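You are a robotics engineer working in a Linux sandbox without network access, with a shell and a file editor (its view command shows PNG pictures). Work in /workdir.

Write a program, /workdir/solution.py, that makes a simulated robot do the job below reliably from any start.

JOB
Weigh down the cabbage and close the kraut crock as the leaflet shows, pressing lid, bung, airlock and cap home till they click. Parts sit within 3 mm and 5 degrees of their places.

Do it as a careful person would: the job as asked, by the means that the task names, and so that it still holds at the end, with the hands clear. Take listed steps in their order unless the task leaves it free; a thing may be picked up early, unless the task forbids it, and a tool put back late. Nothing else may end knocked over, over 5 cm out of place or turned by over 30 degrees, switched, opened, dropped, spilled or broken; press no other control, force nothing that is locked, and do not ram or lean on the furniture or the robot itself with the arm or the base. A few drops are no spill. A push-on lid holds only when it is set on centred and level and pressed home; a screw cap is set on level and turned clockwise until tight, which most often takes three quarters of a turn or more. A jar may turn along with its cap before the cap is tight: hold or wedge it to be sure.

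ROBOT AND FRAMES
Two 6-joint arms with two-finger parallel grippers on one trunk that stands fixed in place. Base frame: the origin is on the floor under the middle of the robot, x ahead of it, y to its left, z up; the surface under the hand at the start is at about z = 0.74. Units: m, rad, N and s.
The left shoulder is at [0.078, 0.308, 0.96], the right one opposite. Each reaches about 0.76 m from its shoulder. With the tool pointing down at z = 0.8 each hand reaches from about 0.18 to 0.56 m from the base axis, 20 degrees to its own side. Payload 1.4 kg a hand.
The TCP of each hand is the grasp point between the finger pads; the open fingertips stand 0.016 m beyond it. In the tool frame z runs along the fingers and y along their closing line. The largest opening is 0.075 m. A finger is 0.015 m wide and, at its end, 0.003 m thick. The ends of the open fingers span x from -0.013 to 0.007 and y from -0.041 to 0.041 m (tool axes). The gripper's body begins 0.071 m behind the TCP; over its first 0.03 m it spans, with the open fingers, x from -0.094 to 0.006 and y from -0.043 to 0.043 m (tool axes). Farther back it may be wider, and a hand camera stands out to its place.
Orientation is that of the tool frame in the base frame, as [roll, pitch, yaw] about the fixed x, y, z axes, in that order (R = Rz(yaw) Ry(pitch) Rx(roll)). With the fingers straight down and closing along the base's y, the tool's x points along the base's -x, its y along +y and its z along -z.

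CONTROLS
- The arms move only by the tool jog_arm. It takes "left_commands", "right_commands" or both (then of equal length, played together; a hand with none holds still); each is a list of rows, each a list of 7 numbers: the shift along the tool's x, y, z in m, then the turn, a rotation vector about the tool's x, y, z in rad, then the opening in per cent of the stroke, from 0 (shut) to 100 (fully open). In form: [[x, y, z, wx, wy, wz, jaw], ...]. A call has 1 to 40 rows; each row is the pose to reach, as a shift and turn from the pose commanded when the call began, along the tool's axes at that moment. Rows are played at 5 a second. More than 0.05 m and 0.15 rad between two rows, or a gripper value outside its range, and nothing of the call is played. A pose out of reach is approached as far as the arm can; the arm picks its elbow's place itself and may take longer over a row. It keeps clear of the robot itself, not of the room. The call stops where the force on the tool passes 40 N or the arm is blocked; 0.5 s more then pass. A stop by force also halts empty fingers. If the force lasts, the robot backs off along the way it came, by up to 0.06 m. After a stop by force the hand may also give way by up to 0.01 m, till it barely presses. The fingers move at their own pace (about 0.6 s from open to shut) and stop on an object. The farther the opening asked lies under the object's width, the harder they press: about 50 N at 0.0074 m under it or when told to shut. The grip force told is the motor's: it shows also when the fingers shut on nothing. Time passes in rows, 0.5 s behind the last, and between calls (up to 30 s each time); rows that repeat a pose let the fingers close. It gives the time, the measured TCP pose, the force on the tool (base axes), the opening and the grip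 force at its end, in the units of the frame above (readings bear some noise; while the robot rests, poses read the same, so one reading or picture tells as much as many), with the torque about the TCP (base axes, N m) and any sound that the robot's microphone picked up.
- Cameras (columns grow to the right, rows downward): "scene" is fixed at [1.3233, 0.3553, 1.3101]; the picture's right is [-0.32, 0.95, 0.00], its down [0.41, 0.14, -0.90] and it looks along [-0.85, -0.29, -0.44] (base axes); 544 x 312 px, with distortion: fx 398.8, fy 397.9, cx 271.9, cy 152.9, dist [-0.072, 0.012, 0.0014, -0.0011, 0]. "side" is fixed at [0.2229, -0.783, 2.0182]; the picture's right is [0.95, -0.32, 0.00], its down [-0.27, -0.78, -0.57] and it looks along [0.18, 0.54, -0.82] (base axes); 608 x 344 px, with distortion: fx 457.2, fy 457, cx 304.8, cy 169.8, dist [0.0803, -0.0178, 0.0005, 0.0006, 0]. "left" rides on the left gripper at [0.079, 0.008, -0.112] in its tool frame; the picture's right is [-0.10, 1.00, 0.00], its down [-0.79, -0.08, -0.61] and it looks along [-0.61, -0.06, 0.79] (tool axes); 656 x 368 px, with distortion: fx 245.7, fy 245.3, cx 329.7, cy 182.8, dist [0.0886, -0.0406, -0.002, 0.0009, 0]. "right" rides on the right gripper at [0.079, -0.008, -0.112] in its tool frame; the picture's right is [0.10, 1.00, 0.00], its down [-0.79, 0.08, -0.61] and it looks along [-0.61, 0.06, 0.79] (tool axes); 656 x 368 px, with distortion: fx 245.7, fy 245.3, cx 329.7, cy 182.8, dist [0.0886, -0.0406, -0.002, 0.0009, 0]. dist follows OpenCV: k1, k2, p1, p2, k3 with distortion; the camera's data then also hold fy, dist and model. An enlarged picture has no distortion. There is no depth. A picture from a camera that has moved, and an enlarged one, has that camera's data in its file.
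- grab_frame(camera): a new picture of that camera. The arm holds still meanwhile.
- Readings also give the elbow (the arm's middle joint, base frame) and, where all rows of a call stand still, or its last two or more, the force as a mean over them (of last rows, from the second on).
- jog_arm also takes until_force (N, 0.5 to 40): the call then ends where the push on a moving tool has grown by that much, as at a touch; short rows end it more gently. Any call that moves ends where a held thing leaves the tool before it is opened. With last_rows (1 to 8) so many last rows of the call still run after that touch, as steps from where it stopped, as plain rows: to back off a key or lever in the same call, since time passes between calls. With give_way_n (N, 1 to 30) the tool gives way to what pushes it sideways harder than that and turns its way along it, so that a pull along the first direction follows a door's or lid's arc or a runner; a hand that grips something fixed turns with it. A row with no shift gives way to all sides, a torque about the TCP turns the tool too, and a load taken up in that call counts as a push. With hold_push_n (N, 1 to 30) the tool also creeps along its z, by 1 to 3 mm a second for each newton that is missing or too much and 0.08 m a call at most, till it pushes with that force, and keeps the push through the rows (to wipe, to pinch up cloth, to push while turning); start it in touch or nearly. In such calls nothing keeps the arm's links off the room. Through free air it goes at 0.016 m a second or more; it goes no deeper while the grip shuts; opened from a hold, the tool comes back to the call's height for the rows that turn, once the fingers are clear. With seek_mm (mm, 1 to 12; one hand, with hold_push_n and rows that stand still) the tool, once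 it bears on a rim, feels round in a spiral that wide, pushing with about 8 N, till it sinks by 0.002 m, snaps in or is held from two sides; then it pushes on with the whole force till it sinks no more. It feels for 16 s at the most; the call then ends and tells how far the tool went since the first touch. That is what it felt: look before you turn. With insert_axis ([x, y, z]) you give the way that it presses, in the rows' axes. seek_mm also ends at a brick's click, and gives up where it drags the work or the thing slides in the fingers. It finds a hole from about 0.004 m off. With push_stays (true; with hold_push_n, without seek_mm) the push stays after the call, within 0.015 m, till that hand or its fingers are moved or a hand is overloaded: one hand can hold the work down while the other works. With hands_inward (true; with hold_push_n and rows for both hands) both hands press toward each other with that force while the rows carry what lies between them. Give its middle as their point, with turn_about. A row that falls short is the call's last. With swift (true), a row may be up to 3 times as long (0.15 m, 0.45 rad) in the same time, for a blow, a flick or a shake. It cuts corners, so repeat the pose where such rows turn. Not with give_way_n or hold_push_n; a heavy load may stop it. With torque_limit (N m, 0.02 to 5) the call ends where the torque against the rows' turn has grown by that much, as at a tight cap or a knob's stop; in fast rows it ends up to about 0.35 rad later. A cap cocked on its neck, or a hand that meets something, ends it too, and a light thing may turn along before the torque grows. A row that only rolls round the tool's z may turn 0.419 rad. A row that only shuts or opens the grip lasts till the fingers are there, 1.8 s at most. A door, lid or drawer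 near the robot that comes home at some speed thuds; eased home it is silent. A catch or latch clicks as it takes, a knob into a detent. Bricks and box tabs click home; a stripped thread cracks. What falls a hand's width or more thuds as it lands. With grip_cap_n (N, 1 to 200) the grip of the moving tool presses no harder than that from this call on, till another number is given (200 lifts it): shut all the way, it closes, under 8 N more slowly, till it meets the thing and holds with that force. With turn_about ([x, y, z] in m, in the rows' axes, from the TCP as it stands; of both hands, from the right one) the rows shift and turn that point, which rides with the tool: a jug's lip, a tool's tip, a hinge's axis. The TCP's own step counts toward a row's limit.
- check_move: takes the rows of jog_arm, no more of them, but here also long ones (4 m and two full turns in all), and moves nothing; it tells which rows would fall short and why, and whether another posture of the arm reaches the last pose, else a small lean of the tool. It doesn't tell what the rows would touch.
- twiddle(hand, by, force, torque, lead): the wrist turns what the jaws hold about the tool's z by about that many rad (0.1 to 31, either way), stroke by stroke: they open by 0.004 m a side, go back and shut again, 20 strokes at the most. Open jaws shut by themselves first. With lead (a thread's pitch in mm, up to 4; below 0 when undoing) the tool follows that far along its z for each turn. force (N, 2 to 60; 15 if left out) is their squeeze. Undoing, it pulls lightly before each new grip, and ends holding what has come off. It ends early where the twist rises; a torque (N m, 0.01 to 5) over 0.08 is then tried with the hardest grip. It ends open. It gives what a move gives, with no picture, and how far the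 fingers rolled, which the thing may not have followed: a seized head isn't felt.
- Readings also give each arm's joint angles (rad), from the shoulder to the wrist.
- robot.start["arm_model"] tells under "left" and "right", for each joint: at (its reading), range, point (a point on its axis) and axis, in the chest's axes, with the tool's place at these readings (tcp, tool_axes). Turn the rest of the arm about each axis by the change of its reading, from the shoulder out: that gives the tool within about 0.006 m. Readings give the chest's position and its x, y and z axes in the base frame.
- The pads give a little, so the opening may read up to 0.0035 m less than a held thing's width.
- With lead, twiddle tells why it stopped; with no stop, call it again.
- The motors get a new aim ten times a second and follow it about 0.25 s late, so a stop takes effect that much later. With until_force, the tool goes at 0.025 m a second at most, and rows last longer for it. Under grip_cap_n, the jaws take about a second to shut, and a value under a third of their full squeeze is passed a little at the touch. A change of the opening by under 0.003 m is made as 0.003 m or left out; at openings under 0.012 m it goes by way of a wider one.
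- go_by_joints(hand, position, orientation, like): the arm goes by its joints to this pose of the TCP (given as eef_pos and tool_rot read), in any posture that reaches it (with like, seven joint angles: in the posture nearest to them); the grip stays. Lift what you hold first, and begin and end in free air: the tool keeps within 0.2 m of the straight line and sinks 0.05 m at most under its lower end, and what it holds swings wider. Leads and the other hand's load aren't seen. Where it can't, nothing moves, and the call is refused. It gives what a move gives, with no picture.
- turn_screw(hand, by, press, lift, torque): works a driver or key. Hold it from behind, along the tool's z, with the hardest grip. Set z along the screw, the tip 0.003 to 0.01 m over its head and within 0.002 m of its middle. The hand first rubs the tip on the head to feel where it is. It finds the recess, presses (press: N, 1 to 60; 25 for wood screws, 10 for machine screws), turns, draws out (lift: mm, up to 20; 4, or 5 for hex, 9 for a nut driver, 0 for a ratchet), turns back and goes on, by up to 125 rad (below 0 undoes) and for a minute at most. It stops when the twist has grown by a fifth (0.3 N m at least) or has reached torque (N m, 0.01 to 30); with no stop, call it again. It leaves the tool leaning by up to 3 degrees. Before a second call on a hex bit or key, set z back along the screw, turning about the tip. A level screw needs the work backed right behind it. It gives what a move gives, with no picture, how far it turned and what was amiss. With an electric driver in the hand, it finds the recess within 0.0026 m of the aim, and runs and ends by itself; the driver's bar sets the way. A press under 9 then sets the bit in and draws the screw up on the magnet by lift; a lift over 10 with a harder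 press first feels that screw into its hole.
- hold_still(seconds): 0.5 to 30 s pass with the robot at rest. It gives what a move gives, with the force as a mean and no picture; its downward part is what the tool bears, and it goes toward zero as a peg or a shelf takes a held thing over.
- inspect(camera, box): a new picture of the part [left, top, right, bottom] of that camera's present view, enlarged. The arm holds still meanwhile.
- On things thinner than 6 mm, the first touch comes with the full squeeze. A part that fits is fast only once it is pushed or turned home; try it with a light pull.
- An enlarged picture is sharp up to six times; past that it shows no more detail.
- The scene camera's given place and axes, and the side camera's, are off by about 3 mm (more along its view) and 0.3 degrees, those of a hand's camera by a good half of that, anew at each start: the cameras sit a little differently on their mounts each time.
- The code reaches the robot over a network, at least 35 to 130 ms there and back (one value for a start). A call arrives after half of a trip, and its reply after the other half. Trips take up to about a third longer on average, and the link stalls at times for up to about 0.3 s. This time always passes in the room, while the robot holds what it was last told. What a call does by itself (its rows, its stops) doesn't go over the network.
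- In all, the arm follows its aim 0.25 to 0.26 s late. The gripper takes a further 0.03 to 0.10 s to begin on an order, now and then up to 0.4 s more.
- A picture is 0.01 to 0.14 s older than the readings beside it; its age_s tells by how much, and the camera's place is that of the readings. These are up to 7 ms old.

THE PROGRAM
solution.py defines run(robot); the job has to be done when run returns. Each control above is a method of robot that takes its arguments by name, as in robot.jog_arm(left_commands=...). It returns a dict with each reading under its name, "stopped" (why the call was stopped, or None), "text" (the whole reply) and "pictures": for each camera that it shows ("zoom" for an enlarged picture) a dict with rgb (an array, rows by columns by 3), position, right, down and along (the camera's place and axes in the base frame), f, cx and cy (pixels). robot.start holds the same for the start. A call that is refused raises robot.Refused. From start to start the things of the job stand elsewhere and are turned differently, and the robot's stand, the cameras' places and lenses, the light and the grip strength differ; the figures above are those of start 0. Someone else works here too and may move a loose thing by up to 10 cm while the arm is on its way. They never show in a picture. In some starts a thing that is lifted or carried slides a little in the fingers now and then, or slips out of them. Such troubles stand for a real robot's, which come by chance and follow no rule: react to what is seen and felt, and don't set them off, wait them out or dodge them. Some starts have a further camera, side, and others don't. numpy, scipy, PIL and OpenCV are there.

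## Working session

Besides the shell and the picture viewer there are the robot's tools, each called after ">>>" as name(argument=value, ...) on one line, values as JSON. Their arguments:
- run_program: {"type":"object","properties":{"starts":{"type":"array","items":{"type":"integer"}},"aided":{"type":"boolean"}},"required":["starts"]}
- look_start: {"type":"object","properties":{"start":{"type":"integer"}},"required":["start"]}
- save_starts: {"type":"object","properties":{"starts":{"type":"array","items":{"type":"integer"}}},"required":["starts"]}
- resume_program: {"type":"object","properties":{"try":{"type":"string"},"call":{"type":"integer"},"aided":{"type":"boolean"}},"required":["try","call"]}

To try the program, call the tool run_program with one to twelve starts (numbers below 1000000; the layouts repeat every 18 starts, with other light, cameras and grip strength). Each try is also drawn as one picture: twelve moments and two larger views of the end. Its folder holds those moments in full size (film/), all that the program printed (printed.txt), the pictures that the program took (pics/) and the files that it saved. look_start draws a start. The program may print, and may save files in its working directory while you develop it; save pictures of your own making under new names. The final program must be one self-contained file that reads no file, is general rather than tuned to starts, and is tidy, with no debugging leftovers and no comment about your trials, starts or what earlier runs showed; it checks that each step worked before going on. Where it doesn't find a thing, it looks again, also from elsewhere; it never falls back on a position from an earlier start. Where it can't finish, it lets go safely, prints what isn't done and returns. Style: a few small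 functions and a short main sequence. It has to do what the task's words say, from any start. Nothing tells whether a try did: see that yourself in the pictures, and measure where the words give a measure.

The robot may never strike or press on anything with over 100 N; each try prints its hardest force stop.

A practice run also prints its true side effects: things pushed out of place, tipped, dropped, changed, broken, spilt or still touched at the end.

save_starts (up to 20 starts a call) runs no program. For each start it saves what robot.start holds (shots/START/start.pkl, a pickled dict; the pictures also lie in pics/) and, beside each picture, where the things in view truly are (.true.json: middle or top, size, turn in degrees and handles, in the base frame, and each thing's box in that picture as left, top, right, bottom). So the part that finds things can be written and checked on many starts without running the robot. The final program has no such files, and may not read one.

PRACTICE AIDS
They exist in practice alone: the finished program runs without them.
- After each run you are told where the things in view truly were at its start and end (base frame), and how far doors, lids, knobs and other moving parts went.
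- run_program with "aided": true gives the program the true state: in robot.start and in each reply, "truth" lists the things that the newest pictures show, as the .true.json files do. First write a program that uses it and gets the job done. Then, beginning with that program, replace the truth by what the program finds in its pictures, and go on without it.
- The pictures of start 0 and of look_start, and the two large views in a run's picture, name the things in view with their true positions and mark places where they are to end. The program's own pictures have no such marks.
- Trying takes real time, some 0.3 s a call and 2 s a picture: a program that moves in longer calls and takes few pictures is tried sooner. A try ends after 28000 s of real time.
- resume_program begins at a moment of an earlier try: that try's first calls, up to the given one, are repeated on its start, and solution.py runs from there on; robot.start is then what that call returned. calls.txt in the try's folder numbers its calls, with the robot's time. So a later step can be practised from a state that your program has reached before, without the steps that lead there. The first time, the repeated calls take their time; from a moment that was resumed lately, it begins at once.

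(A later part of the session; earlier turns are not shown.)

View /workdir/tmp/scenes0.png

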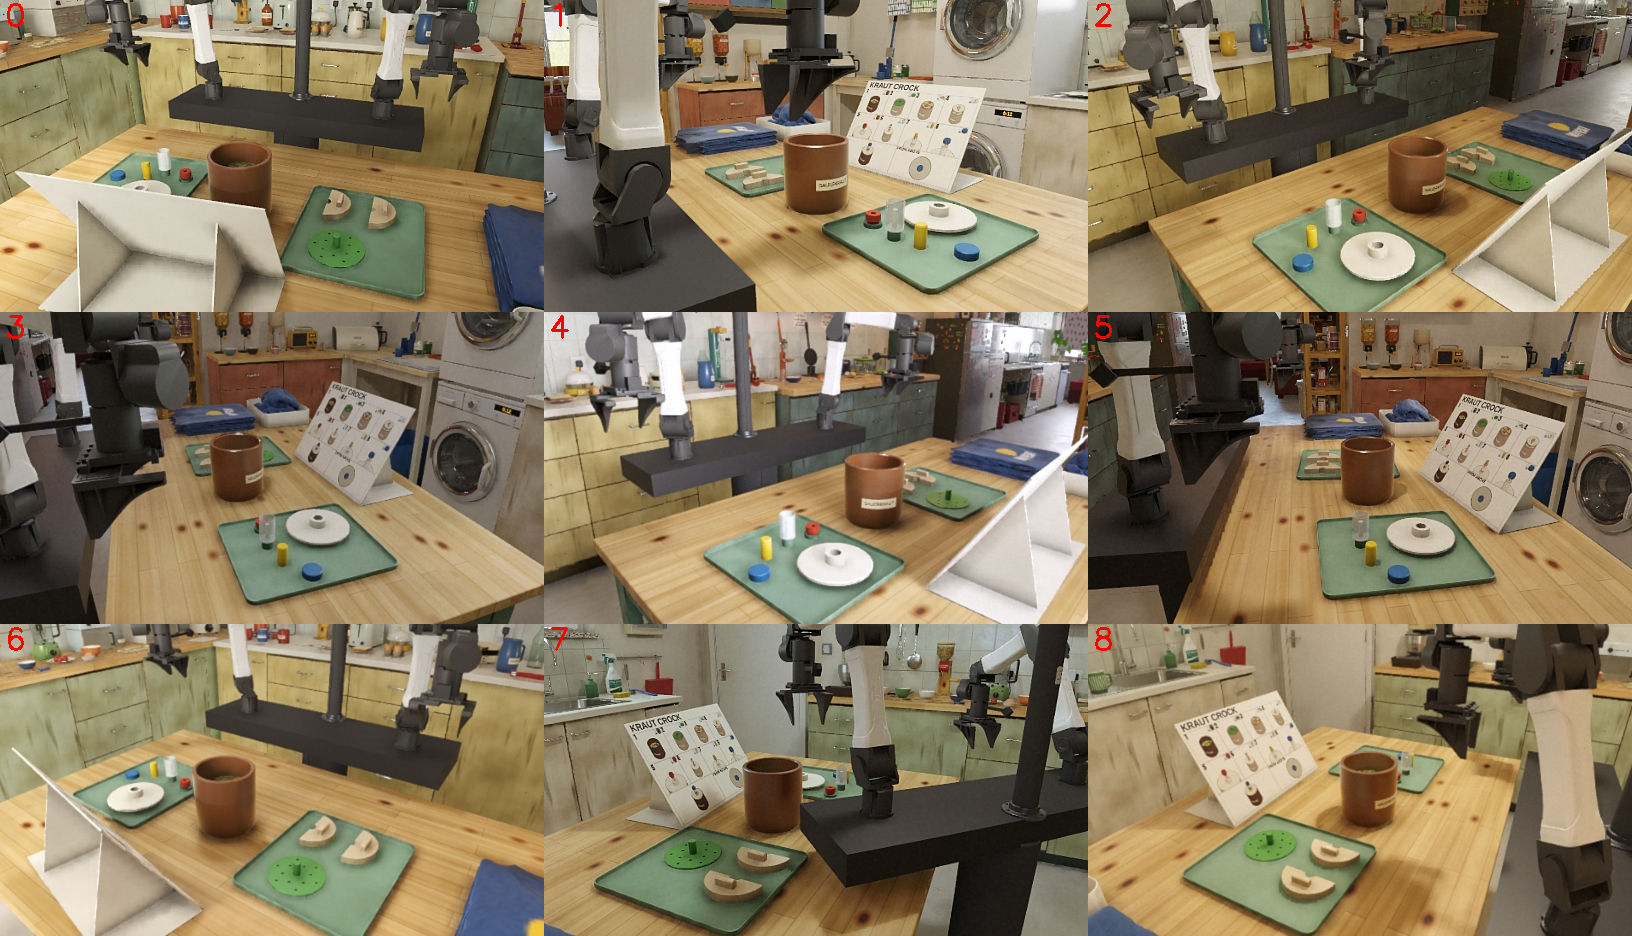

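View /workdir/tmp/scenes1.png

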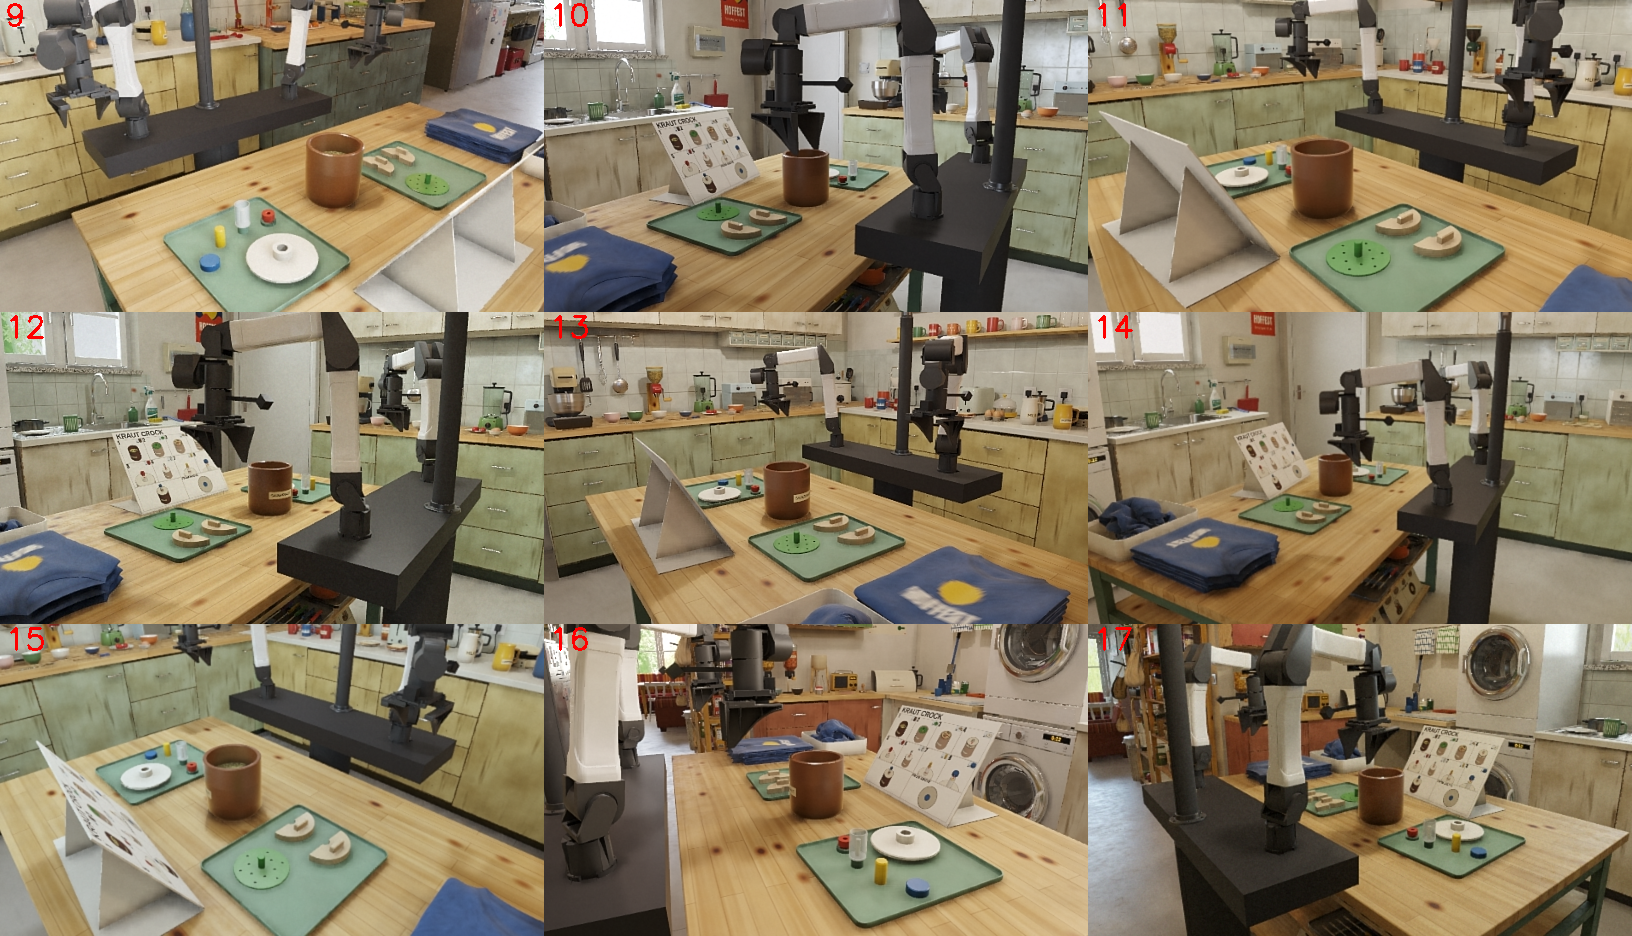

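```bash
cd /workdir; python3 -c "
import pickle,numpy as np,cv2
ims=[]
for s in range(18):
    st=pickle.load(open(f'shots/{s}/start.pkl','rb'))
    p=st['pictures']['side']; print(s,p['position'],p['along'],p['f'],p['rgb'].shape, st['pictures']['scene']['f'], st['left_tool_rot'], st['right_tool_rot'])
    im=cv2.resize(p['rgb'],(408,230)).copy()
    cv2.putText(im,str(s),(5,25),0,1,(255,0,0),2)
    ims.append(im)
ims+= [ims[0]*0]*2
g=np.vstack([np.hstack(ims[i*4:i*4+4]) for i in range(5)])
cv2.imwrite(f'tmp/sides.png',g[...,::-1])
"
cat > solution.py <<'E'
import numpy as np, cv2, pickle
def proj(p,X):
    d=np.array(X)-p['position']; z=d@p['along']
    return p['cx']+p['f']*(d@p['right'])/z, p['cy']+p['f']*(d@p['down'])/z, z
def run(robot):
    p=robot.start['pictures']['scene']
    for name,X,r in [('leaf',[0.85,-0.0,0.88],0.24),('bung',[0.54,-0.21,0.76],0.05),('cup',[0.53,-0.28,0.785],0.07),('bell',[0.544,-0.333,0.767],0.05),('lid',[0.67,-0.275,0.762],0.1),('cap',[0.585,-0.405,0.752],0.05),('stones',[0.475,0.23,0.76],0.12)]:
        u,v,z=proj(p,X); s=r*p['f']/z
        box=[int(max(0,u-s)),int(max(0,v-s*0.75)),int(min(544,u+s)),int(min(312,v+s*0.75))]
        o=robot.inspect(camera='scene',box=box)
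        z=o['pictures']['zoom']; print(name,box,z['rgb'].shape,{k:v for k,v in z.items() if k!='rgb'}, o['t'], list(o['pictures']))
    print(o['text'])
E
```

```text
0 [ 0.2229 -0.783   2.0182] [ 0.182   0.5357 -0.8245] 457.2 (344, 608, 3) 398.8 [3.131, 0.0, -3.138] [-3.131, 0.0, 3.14]
1 [ 0.0103 -0.9397  2.2553] [ 0.2682  0.5253 -0.8075] 457.2 (344, 608, 3) 398.8 [3.135, -0.005, -3.14] [3.138, -0.002, -3.14]
2 [0.1604 0.7153 1.4961] [ 0.3695 -0.6506 -0.6634] 385.2 (344, 608, 3) 398.8 [-3.138, 0.003, 3.138] [-3.131, -0.004, 3.14]
3 [ 0.2099 -0.5444  1.7602] [ 0.2588  0.4854 -0.8351] 387.6 (344, 608, 3) 380.0 [3.135, -0.002, -3.138] [-3.131, 0.0, 3.138]
4 [ 0.2217 -1.0119  1.8485] [ 0.2058  0.6805 -0.7033] 457.2 (344, 608, 3) 398.8 [3.133, 0.0, -3.14] [-3.131, -0.002, 3.139]
5 [ 0.2371 -0.8966  1.9479] [ 0.1819  0.5971 -0.7812] 457.2 (344, 608, 3) 373.2 [3.135, 0.0, -3.14] [-3.128, 0.0, 3.138]
6 [0.3626 0.5775 1.7223] [ 0.1421 -0.5411 -0.8289] 361.4 (344, 608, 3) 393.4 [3.133, 0.002, -3.134] [-3.131, -0.002, 3.14]
7 [-0.8714  0.2569  1.6586] [ 0.8264 -0.0086 -0.563 ] 457.2 (344, 608, 3) 392.3 [-3.14, 0.002, 3.138] [-3.14, 0.004, -3.138]
8 [ 0.1698 -0.6954  1.6169] [ 0.3078  0.6037 -0.7354] 398.5 (344, 608, 3) 360.9 [-3.13, 0.005, 3.14] [-3.133, -0.002, 3.14]
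9 [0.0296 1.2304 2.0621] [ 0.2822 -0.6718 -0.6849] 457.2 (344, 608, 3) 398.8 [3.133, 0.0, -3.14] [-3.131, -0.002, 3.138]
10 [ 0.2553 -0.7403  1.5796] [ 0.2494  0.6841 -0.6854] 401.9 (344, 608, 3) 398.8 [3.135, 0.0, -3.138] [-3.129, 0.002, 3.14]
11 [ 0.2727 -0.5498  1.7592] [ 0.2329  0.5085 -0.829 ] 380.6 (344, 608, 3) 377.7 [3.133, 0.002, -3.14] [-3.133, 0.0, 3.138]
12 [ 0.1214 -0.5326  1.7285] [ 0.3254  0.4979 -0.8039] 416.9 (344, 608, 3) 398.8 [3.133, -0.002, -3.138] [-3.131, -0.002, 3.138]
13 [ 0.101  -1.0577  1.7107] [ 0.2877  0.7327 -0.6167] 457.2 (344, 608, 3) 398.8 [3.133, 0.0, -3.138] [-3.135, 0.003, 3.14]
14 [ 0.2932 -0.5361  1.7745] [ 0.203   0.498  -0.8431] 370.6 (344, 608, 3) 398.8 [3.133, 0.0, -3.14] [-3.131, -0.002, 3.138]
15 [ 0.1488 -0.4385  1.7638] [ 0.3496  0.404  -0.8453] 407.0 (344, 608, 3) 353.2 [3.136, 0.0, -3.142] [-3.131, 0.0, 3.14]
16 [0.2097 0.4446 1.7309] [ 0.295  -0.4498 -0.843 ] 400.6 (344, 608, 3) 363.0 [3.133, 0.0, -3.138] [3.136, 0.0, -3.138]
17 [0.3148 0.5139 1.6948] [ 0.2197 -0.5505 -0.8054] 392.4 (344, 608, 3) 398.8 [3.131, 0.001, -3.138] [-3.138, -0.006, -3.141]
```

View /workdir/tmp/sides.png

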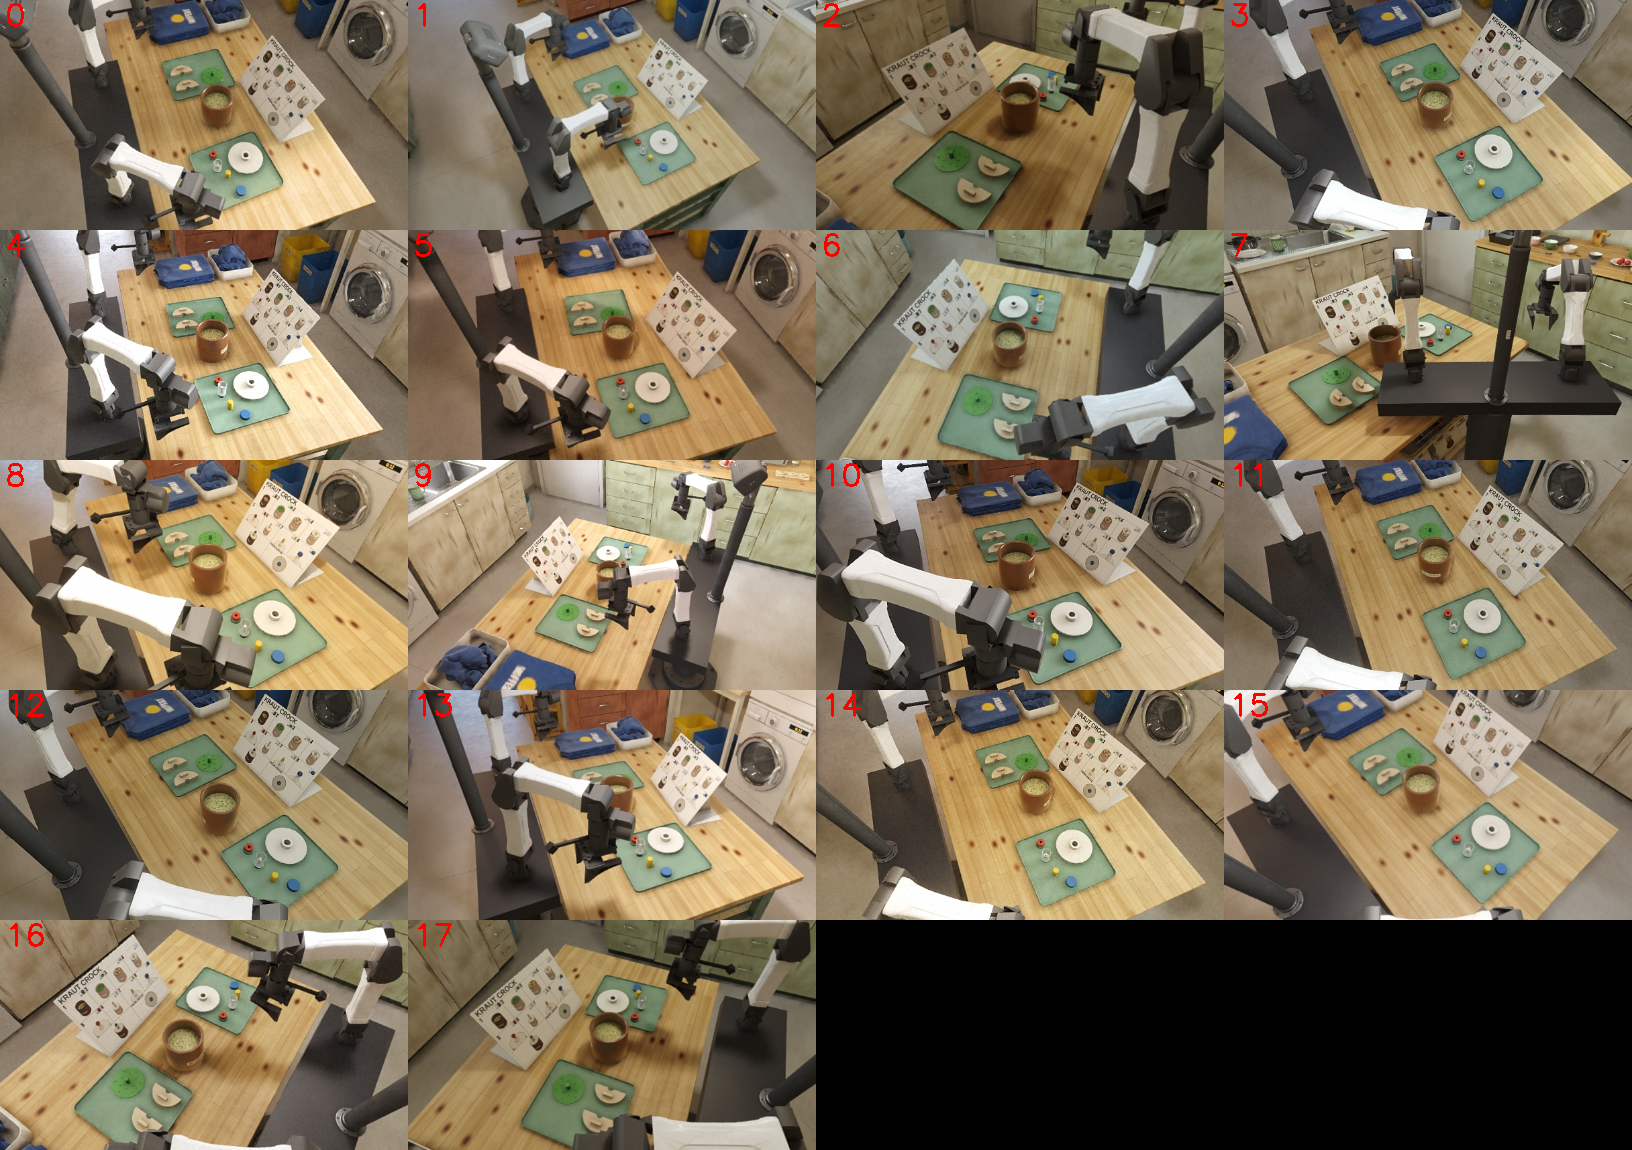

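>>> run_program(starts=[1], aided=true)

```text
start 1: the program crashed; ended at 0 s after 1 calls; force stops 0; side effects: none; picture: runs/002_start1/film.png
truly, at the start (base frame, m): kraut crock middle [0.521, -0.032, 0.82], turned -1.0 degrees; brine plate middle [0.632, 0.206, 0.762], turned -88.0 degrees; stone weight middle [0.474, 0.287, 0.761], turned 2.0 degrees; stone weight middle [0.477, 0.177, 0.761], turned 2.0 degrees; airlock bell middle [0.544, -0.333, 0.767], turned -122.0 degrees; crock lid middle [0.67, -0.275, 0.762], turned -90.0 degrees; bung middle [0.54, -0.21, 0.758], turned -90.0 degrees; airlock cup middle [0.53, -0.28, 0.783], turned -90.0 degrees; dust cap middle [0.585, -0.405, 0.752], turned -90.0 degrees; airlock parts tray middle [0.605, -0.305, 0.751], turned -90.0 degrees; crock weights tray middle [0.56, 0.244, 0.747], turned -88.0 degrees
truly, at the end (base frame, m): kraut crock middle [0.521, -0.032, 0.82], turned -1.0 degrees; brine plate middle [0.632, 0.206, 0.762], turned -88.0 degrees; stone weight middle [0.474, 0.287, 0.761], turned 2.0 degrees; stone weight middle [0.477, 0.177, 0.761], turned 2.0 degrees; airlock bell middle [0.544, -0.333, 0.767], turned -122.0 degrees; crock lid middle [0.67, -0.275, 0.762], turned -90.0 degrees; bung middle [0.54, -0.21, 0.758], turned -90.0 degrees; airlock cup middle [0.53, -0.28, 0.783], turned -90.0 degrees; dust cap middle [0.585, -0.405, 0.752], turned -90.0 degrees; airlock parts tray middle [0.605, -0.305, 0.751], turned -90.0 degrees; crock weights tray middle [0.56, 0.244, 0.747], turned -88.0 degrees
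Traceback (most recent call last):
  File "solution.py", line 11, in run
    z=o['pictures']['zoom']; print(name,box,z['rgb'].shape,{k:v for k,v in z.items() if k!='rgb'}, o['t'], list(o['pictures']))
                                                                                                   ~^^^^^
KeyError: 't'
```

```bash
cd /workdir; ls runs runs/*; sed -i "s/, o\['t'\], list(o\['pictures'\]))/, list(o))/" solution.py
```

```text
runs:
002_start1

runs/002_start1:
calls.txt
film
film.png
pics
printed.txt
solution.py
```

>>> run_program(starts=[1], aided=true)

```text
start 1: the program ran to its end; ended at 1 s after 7 calls; force stops 0; side effects: none; picture: runs/003_start1/film.png
truly, at the start (base frame, m): kraut crock middle [0.521, -0.032, 0.82], turned -1.0 degrees; brine plate middle [0.632, 0.206, 0.762], turned -88.0 degrees; stone weight middle [0.474, 0.287, 0.761], turned 2.0 degrees; stone weight middle [0.477, 0.177, 0.761], turned 2.0 degrees; airlock bell middle [0.544, -0.333, 0.767], turned -122.0 degrees; crock lid middle [0.67, -0.275, 0.762], turned -90.0 degrees; bung middle [0.54, -0.21, 0.758], turned -90.0 degrees; airlock cup middle [0.53, -0.28, 0.783], turned -90.0 degrees; dust cap middle [0.585, -0.405, 0.752], turned -90.0 degrees; airlock parts tray middle [0.605, -0.305, 0.751], turned -90.0 degrees; crock weights tray middle [0.56, 0.244, 0.747], turned -88.0 degrees
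truly, at the end (base frame, m): kraut crock middle [0.521, -0.032, 0.82], turned -1.0 degrees; brine plate middle [0.632, 0.206, 0.762], turned -88.0 degrees; stone weight middle [0.474, 0.287, 0.761], turned 2.0 degrees; stone weight middle [0.477, 0.177, 0.761], turned 2.0 degrees; airlock bell middle [0.544, -0.333, 0.767], turned -122.0 degrees; crock lid middle [0.67, -0.275, 0.762], turned -90.0 degrees; bung middle [0.54, -0.21, 0.758], turned -90.0 degrees; airlock cup middle [0.53, -0.28, 0.783], turned -90.0 degrees; dust cap middle [0.585, -0.405, 0.752], turned -90.0 degrees; airlock parts tray middle [0.605, -0.305, 0.751], turned -90.0 degrees; crock weights tray middle [0.56, 0.244, 0.747], turned -88.0 degrees
.    ]), 'down': array([-0.1387, -0.1994, -0.97  ]), 'along': array([ 0.554 ,  0.7963, -0.2429]), 'f': 964.7, 'cx': 53.5, 'cy': 215.0, 'age_s': 0.04} ['stopped', 'text', '2.42 times; it has an f, cx and cy of its own', 'truth', 'pictures']
bung [304, 200, 353, 236] (314, 544, 3) {'position': array([ 0.0064, -0.7711,  1.0914]), 'right': array([ 0.8209, -0.5711,  0.    ]), 'down': array([-0.1387, -0.1994, -0.97  ]), 'along': array([ 0.554 ,  0.7963, -0.2429]), 'f': 3425.4, 'cx': -216.6, 'cy': -405.9, 'age_s': 0.04} ['stopped', 'text', '8.59 times; it has an f, cx and cy of its own', 'truth', 'pictures']
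cup [313, 192, 387, 247] (314, 544, 3) {'position': array([ 0.0064, -0.7711,  1.0914]), 'right': array([ 0.8209, -0.5711,  0.    ]), 'down': array([-0.1387, -0.1994, -0.97  ]), 'along': array([ 0.554 ,  0.7963, -0.2429]), 'f': 2236.3, 'cx': -169.6, 'cy': -220.3, 'age_s': 0.02} ['stopped', 'text', '5.61 times; it has an f, cx and cy of its own', 'truth', 'pictures']
bell [349, 216, 404, 257] (314, 544, 3) {'position': array([ 0.0064, -0.7711,  1.0914]), 'right': array([ 0.8209, -0.5711,  0.    ]), 'down': array([-0.1387, -0.1994, -0.97  ]), 'along': array([ 0.554 ,  0.7963, -0.2429]), 'f': 2971.0, 'cx': -515.3, 'cy': -473.1, 'age_s': 0.033} ['stopped', 'text', '7.45 times; it has an f, cx and cy of its own', 'truth', 'pictures']
lid [348, 178, 442, 249] (314, 544, 3) {'position': array([ 0.0064, -0.7711,  1.0914]), 'right': array([ 0.8209, -0.5711,  0.    ]), 'down': array([-0.1387, -0.1994, -0.97  ]), 'along': array([ 0.554 ,  0.7963, -0.2429]), 'f': 1720.8, 'cx': -266.5, 'cy': -108.7, 'age_s': 0.046} ['stopped', 'text', '4.31 times; it has an f, cx and cy of its own', 'truth', 'pictures']
cap [395, 232, 453, 275] (314, 544, 3) {'position': array([ 0.0064, -0.7711,  1.0914]), 'right': array([ 0.8209, -0.5711,  0.    ]), 'down': array([-0.1387, -0.1994, -0.97  ]), 'along': array([ 0.554 ,  0.7963, -0.2429]), 'f': 2783.6, 'cx': -808.6, 'cy': -558.3, 'age_s': 0.036} ['stopped', 'text', '6.98 times; it has an f, cx and cy of its own', 'truth', 'pictures']
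stones [164, 141, 248, 204] (314, 544, 3) {'position': array([ 0.0064, -0.7711,  1.0914]), 'right': array([ 0.8209, -0.5711,  0.    ]), 'down': array([-0.1387, -0.1994, -0.97  ]), 'along': array([ 0.554 ,  0.7963, -0.2429]), 'f': 1970.0, 'cx': 598.6, 'cy': 59.3, 'age_s': 0.036} ['stopped', 'text', '4.94 times; it has an f, cx and cy of its own', 'truth', 'pictures']
4.94 times; it has an f, cx and cy of its own
```

```bash
cd /workdir; ls runs/003_start1/pics; cat runs/003_start1/calls.txt; cat > tmp/mont.py <<'E'
import sys,cv2,numpy as np
def mont(out,files,cols,scale=1.0):
    ims=[cv2.imread(f) for f in files]
    h=max(i.shape[0] for i in ims); w=max(i.shape[1] for i in ims)
    L=[]
    for f,i in zip(files,ims):
        c=np.zeros((h,w,3),np.uint8); c[:i.shape[0],:i.shape[1]]=i
        c=cv2.resize(c,None,fx=scale,fy=scale,interpolation=cv2.INTER_CUBIC if scale>1 else cv2.INTER_AREA)
        cv2.putText(c,f.split('/')[-1][:-4],(3,14),0,0.5,(0,0,255),1); L.append(c)
    while len(L)%cols: L.append(L[0]*0)
    cv2.imwrite(out,np.vstack([np.hstack(L[i:i+cols]) for i in range(0,len(L),cols)]))
if __name__=='__main__':
    mont(sys.argv[1],sys.argv[4:],int(sys.argv[2]),float(sys.argv[3]))
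E
python3 tmp/mont.py tmp/m.png 3 1 runs/003_start1/pics/*zoom.png
```

```text
000_left.json
000_left.png
000_right.json
000_right.png
000_scene.json
000_scene.png
000_side.json
000_side.png
001_zoom.json
001_zoom.png
002_zoom.json
002_zoom.png
003_zoom.json
003_zoom.png
004_zoom.json
004_zoom.png
005_zoom.json
005_zoom.png
006_zoom.json
006_zoom.png
007_zoom.json
007_zoom.png
1 0.1 s inspect
2 0.2 s inspect
3 0.3 s inspect
4 0.3 s inspect
5 0.4 s inspect
6 0.5 s inspect
7 0.6 s inspect
```

View /workdir/tmp/m.png

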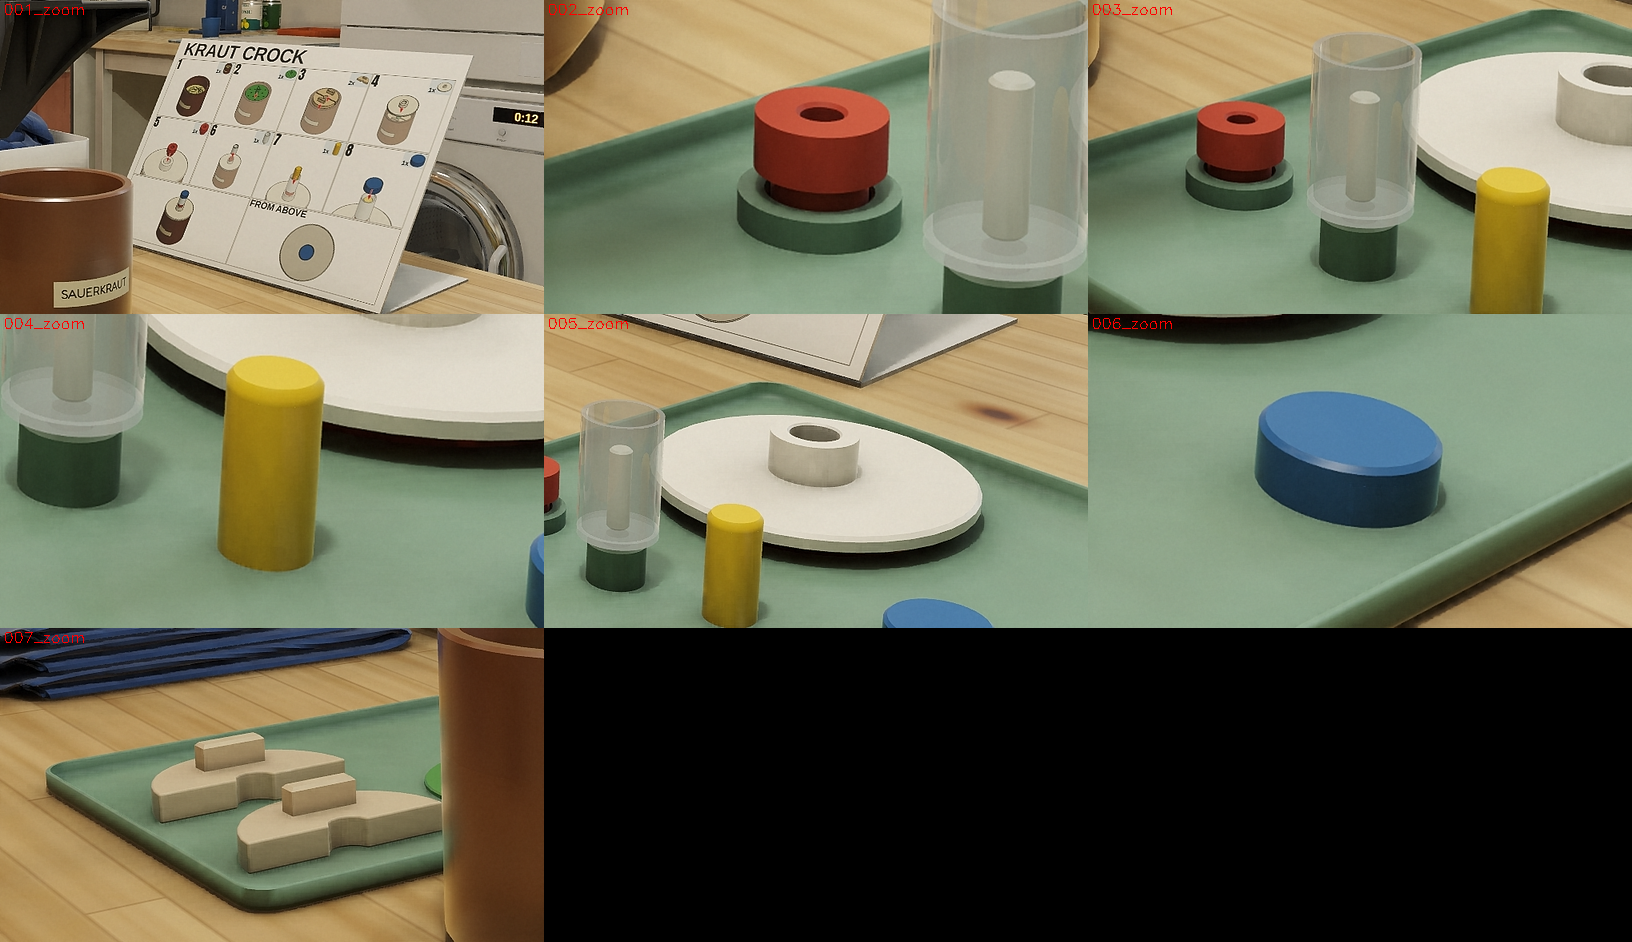

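```bash
cd /workdir; cat > solution.py <<'E'
import numpy as np, cv2, pickle
def run(robot):
    p=robot.start['pictures']['scene']
    if abs(p['position'][0]-0.0064)<0.01:
        x0,y0,x1,y1=300,80,448,196
    else:
        x0,y0,x1,y1=85,65,205,182
    w=(x1-x0)/2;h=(y1-y0)/3
    for j in range(3):
        for i in range(2):
            box=[int(x0+i*w-3),int(y0+j*h-3),int(x0+(i+1)*w+3),int(y0+(j+1)*h+3)]
            o=robot.inspect(camera='scene',box=box)
E
```

```text
(no output)
```

>>> run_program(starts=[1,8], aided=true)

```text
start 1: the program ran to its end; ended at 1 s after 6 calls; force stops 0; side effects: none; picture: runs/004_start1/film.png
truly, at the start (base frame, m): kraut crock middle [0.521, -0.032, 0.82], turned -1.0 degrees; brine plate middle [0.632, 0.206, 0.762], turned -88.0 degrees; stone weight middle [0.474, 0.287, 0.761], turned 2.0 degrees; stone weight middle [0.477, 0.177, 0.761], turned 2.0 degrees; airlock bell middle [0.544, -0.333, 0.767], turned -122.0 degrees; crock lid middle [0.67, -0.275, 0.762], turned -90.0 degrees; bung middle [0.54, -0.21, 0.758], turned -90.0 degrees; airlock cup middle [0.53, -0.28, 0.783], turned -90.0 degrees; dust cap middle [0.585, -0.405, 0.752], turned -90.0 degrees; airlock parts tray middle [0.605, -0.305, 0.751], turned -90.0 degrees; crock weights tray middle [0.56, 0.244, 0.747], turned -88.0 degrees
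truly, at the end (base frame, m): kraut crock middle [0.521, -0.032, 0.82], turned -1.0 degrees; brine plate middle [0.632, 0.206, 0.762], turned -88.0 degrees; stone weight middle [0.474, 0.287, 0.761], turned 2.0 degrees; stone weight middle [0.477, 0.177, 0.761], turned 2.0 degrees; airlock bell middle [0.544, -0.333, 0.767], turned -122.0 degrees; crock lid middle [0.67, -0.275, 0.762], turned -90.0 degrees; bung middle [0.54, -0.21, 0.758], turned -90.0 degrees; airlock cup middle [0.53, -0.28, 0.783], turned -90.0 degrees; dust cap middle [0.585, -0.405, 0.752], turned -90.0 degrees; airlock parts tray middle [0.605, -0.305, 0.751], turned -90.0 degrees; crock weights tray middle [0.56, 0.244, 0.747], turned -88.0 degrees

start 8: the program ran to its end; ended at 0 s after 6 calls; force stops 0; side effects: none; picture: runs/004_start8/film.png
truly, at the start (base frame, m): kraut crock middle [0.532, -0.029, 0.82], turned -108.0 degrees; brine plate middle [0.675, 0.215, 0.762], turned -90.0 degrees; stone weight middle [0.52, 0.301, 0.761], turned 0.0 degrees; stone weight middle [0.52, 0.191, 0.761], turned 0.0 degrees; airlock bell middle [0.539, -0.387, 0.767], turned -90.0 degrees; crock lid middle [0.668, -0.311, 0.762], turned -90.0 degrees; bung middle [0.538, -0.247, 0.758], turned -90.0 degrees; airlock cup middle [0.528, -0.317, 0.783], turned -90.0 degrees; dust cap middle [0.584, -0.442, 0.752], turned -90.0 degrees
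truly, at the end (base frame, m): kraut crock middle [0.532, -0.029, 0.82], turned -108.0 degrees; brine plate middle [0.675, 0.215, 0.762], turned -90.0 degrees; stone weight middle [0.52, 0.301, 0.761], turned 0.0 degrees; stone weight middle [0.52, 0.191, 0.761], turned 0.0 degrees; airlock bell middle [0.539, -0.387, 0.767], turned -90.0 degrees; crock lid middle [0.668, -0.311, 0.762], turned -90.0 degrees; bung middle [0.538, -0.247, 0.758], turned -90.0 degrees; airlock cup middle [0.528, -0.317, 0.783], turned -90.0 degrees; dust cap middle [0.584, -0.442, 0.752], turned -90.0 degrees
```

```bash
cd /workdir; python3 tmp/mont.py tmp/m.png 2 1.4 runs/004_start1/pics/*zoom.png; python3 tmp/mont.py tmp/m2.png 2 1.4 runs/004_start8/pics/*zoom.png
```

```text
(no output)
```

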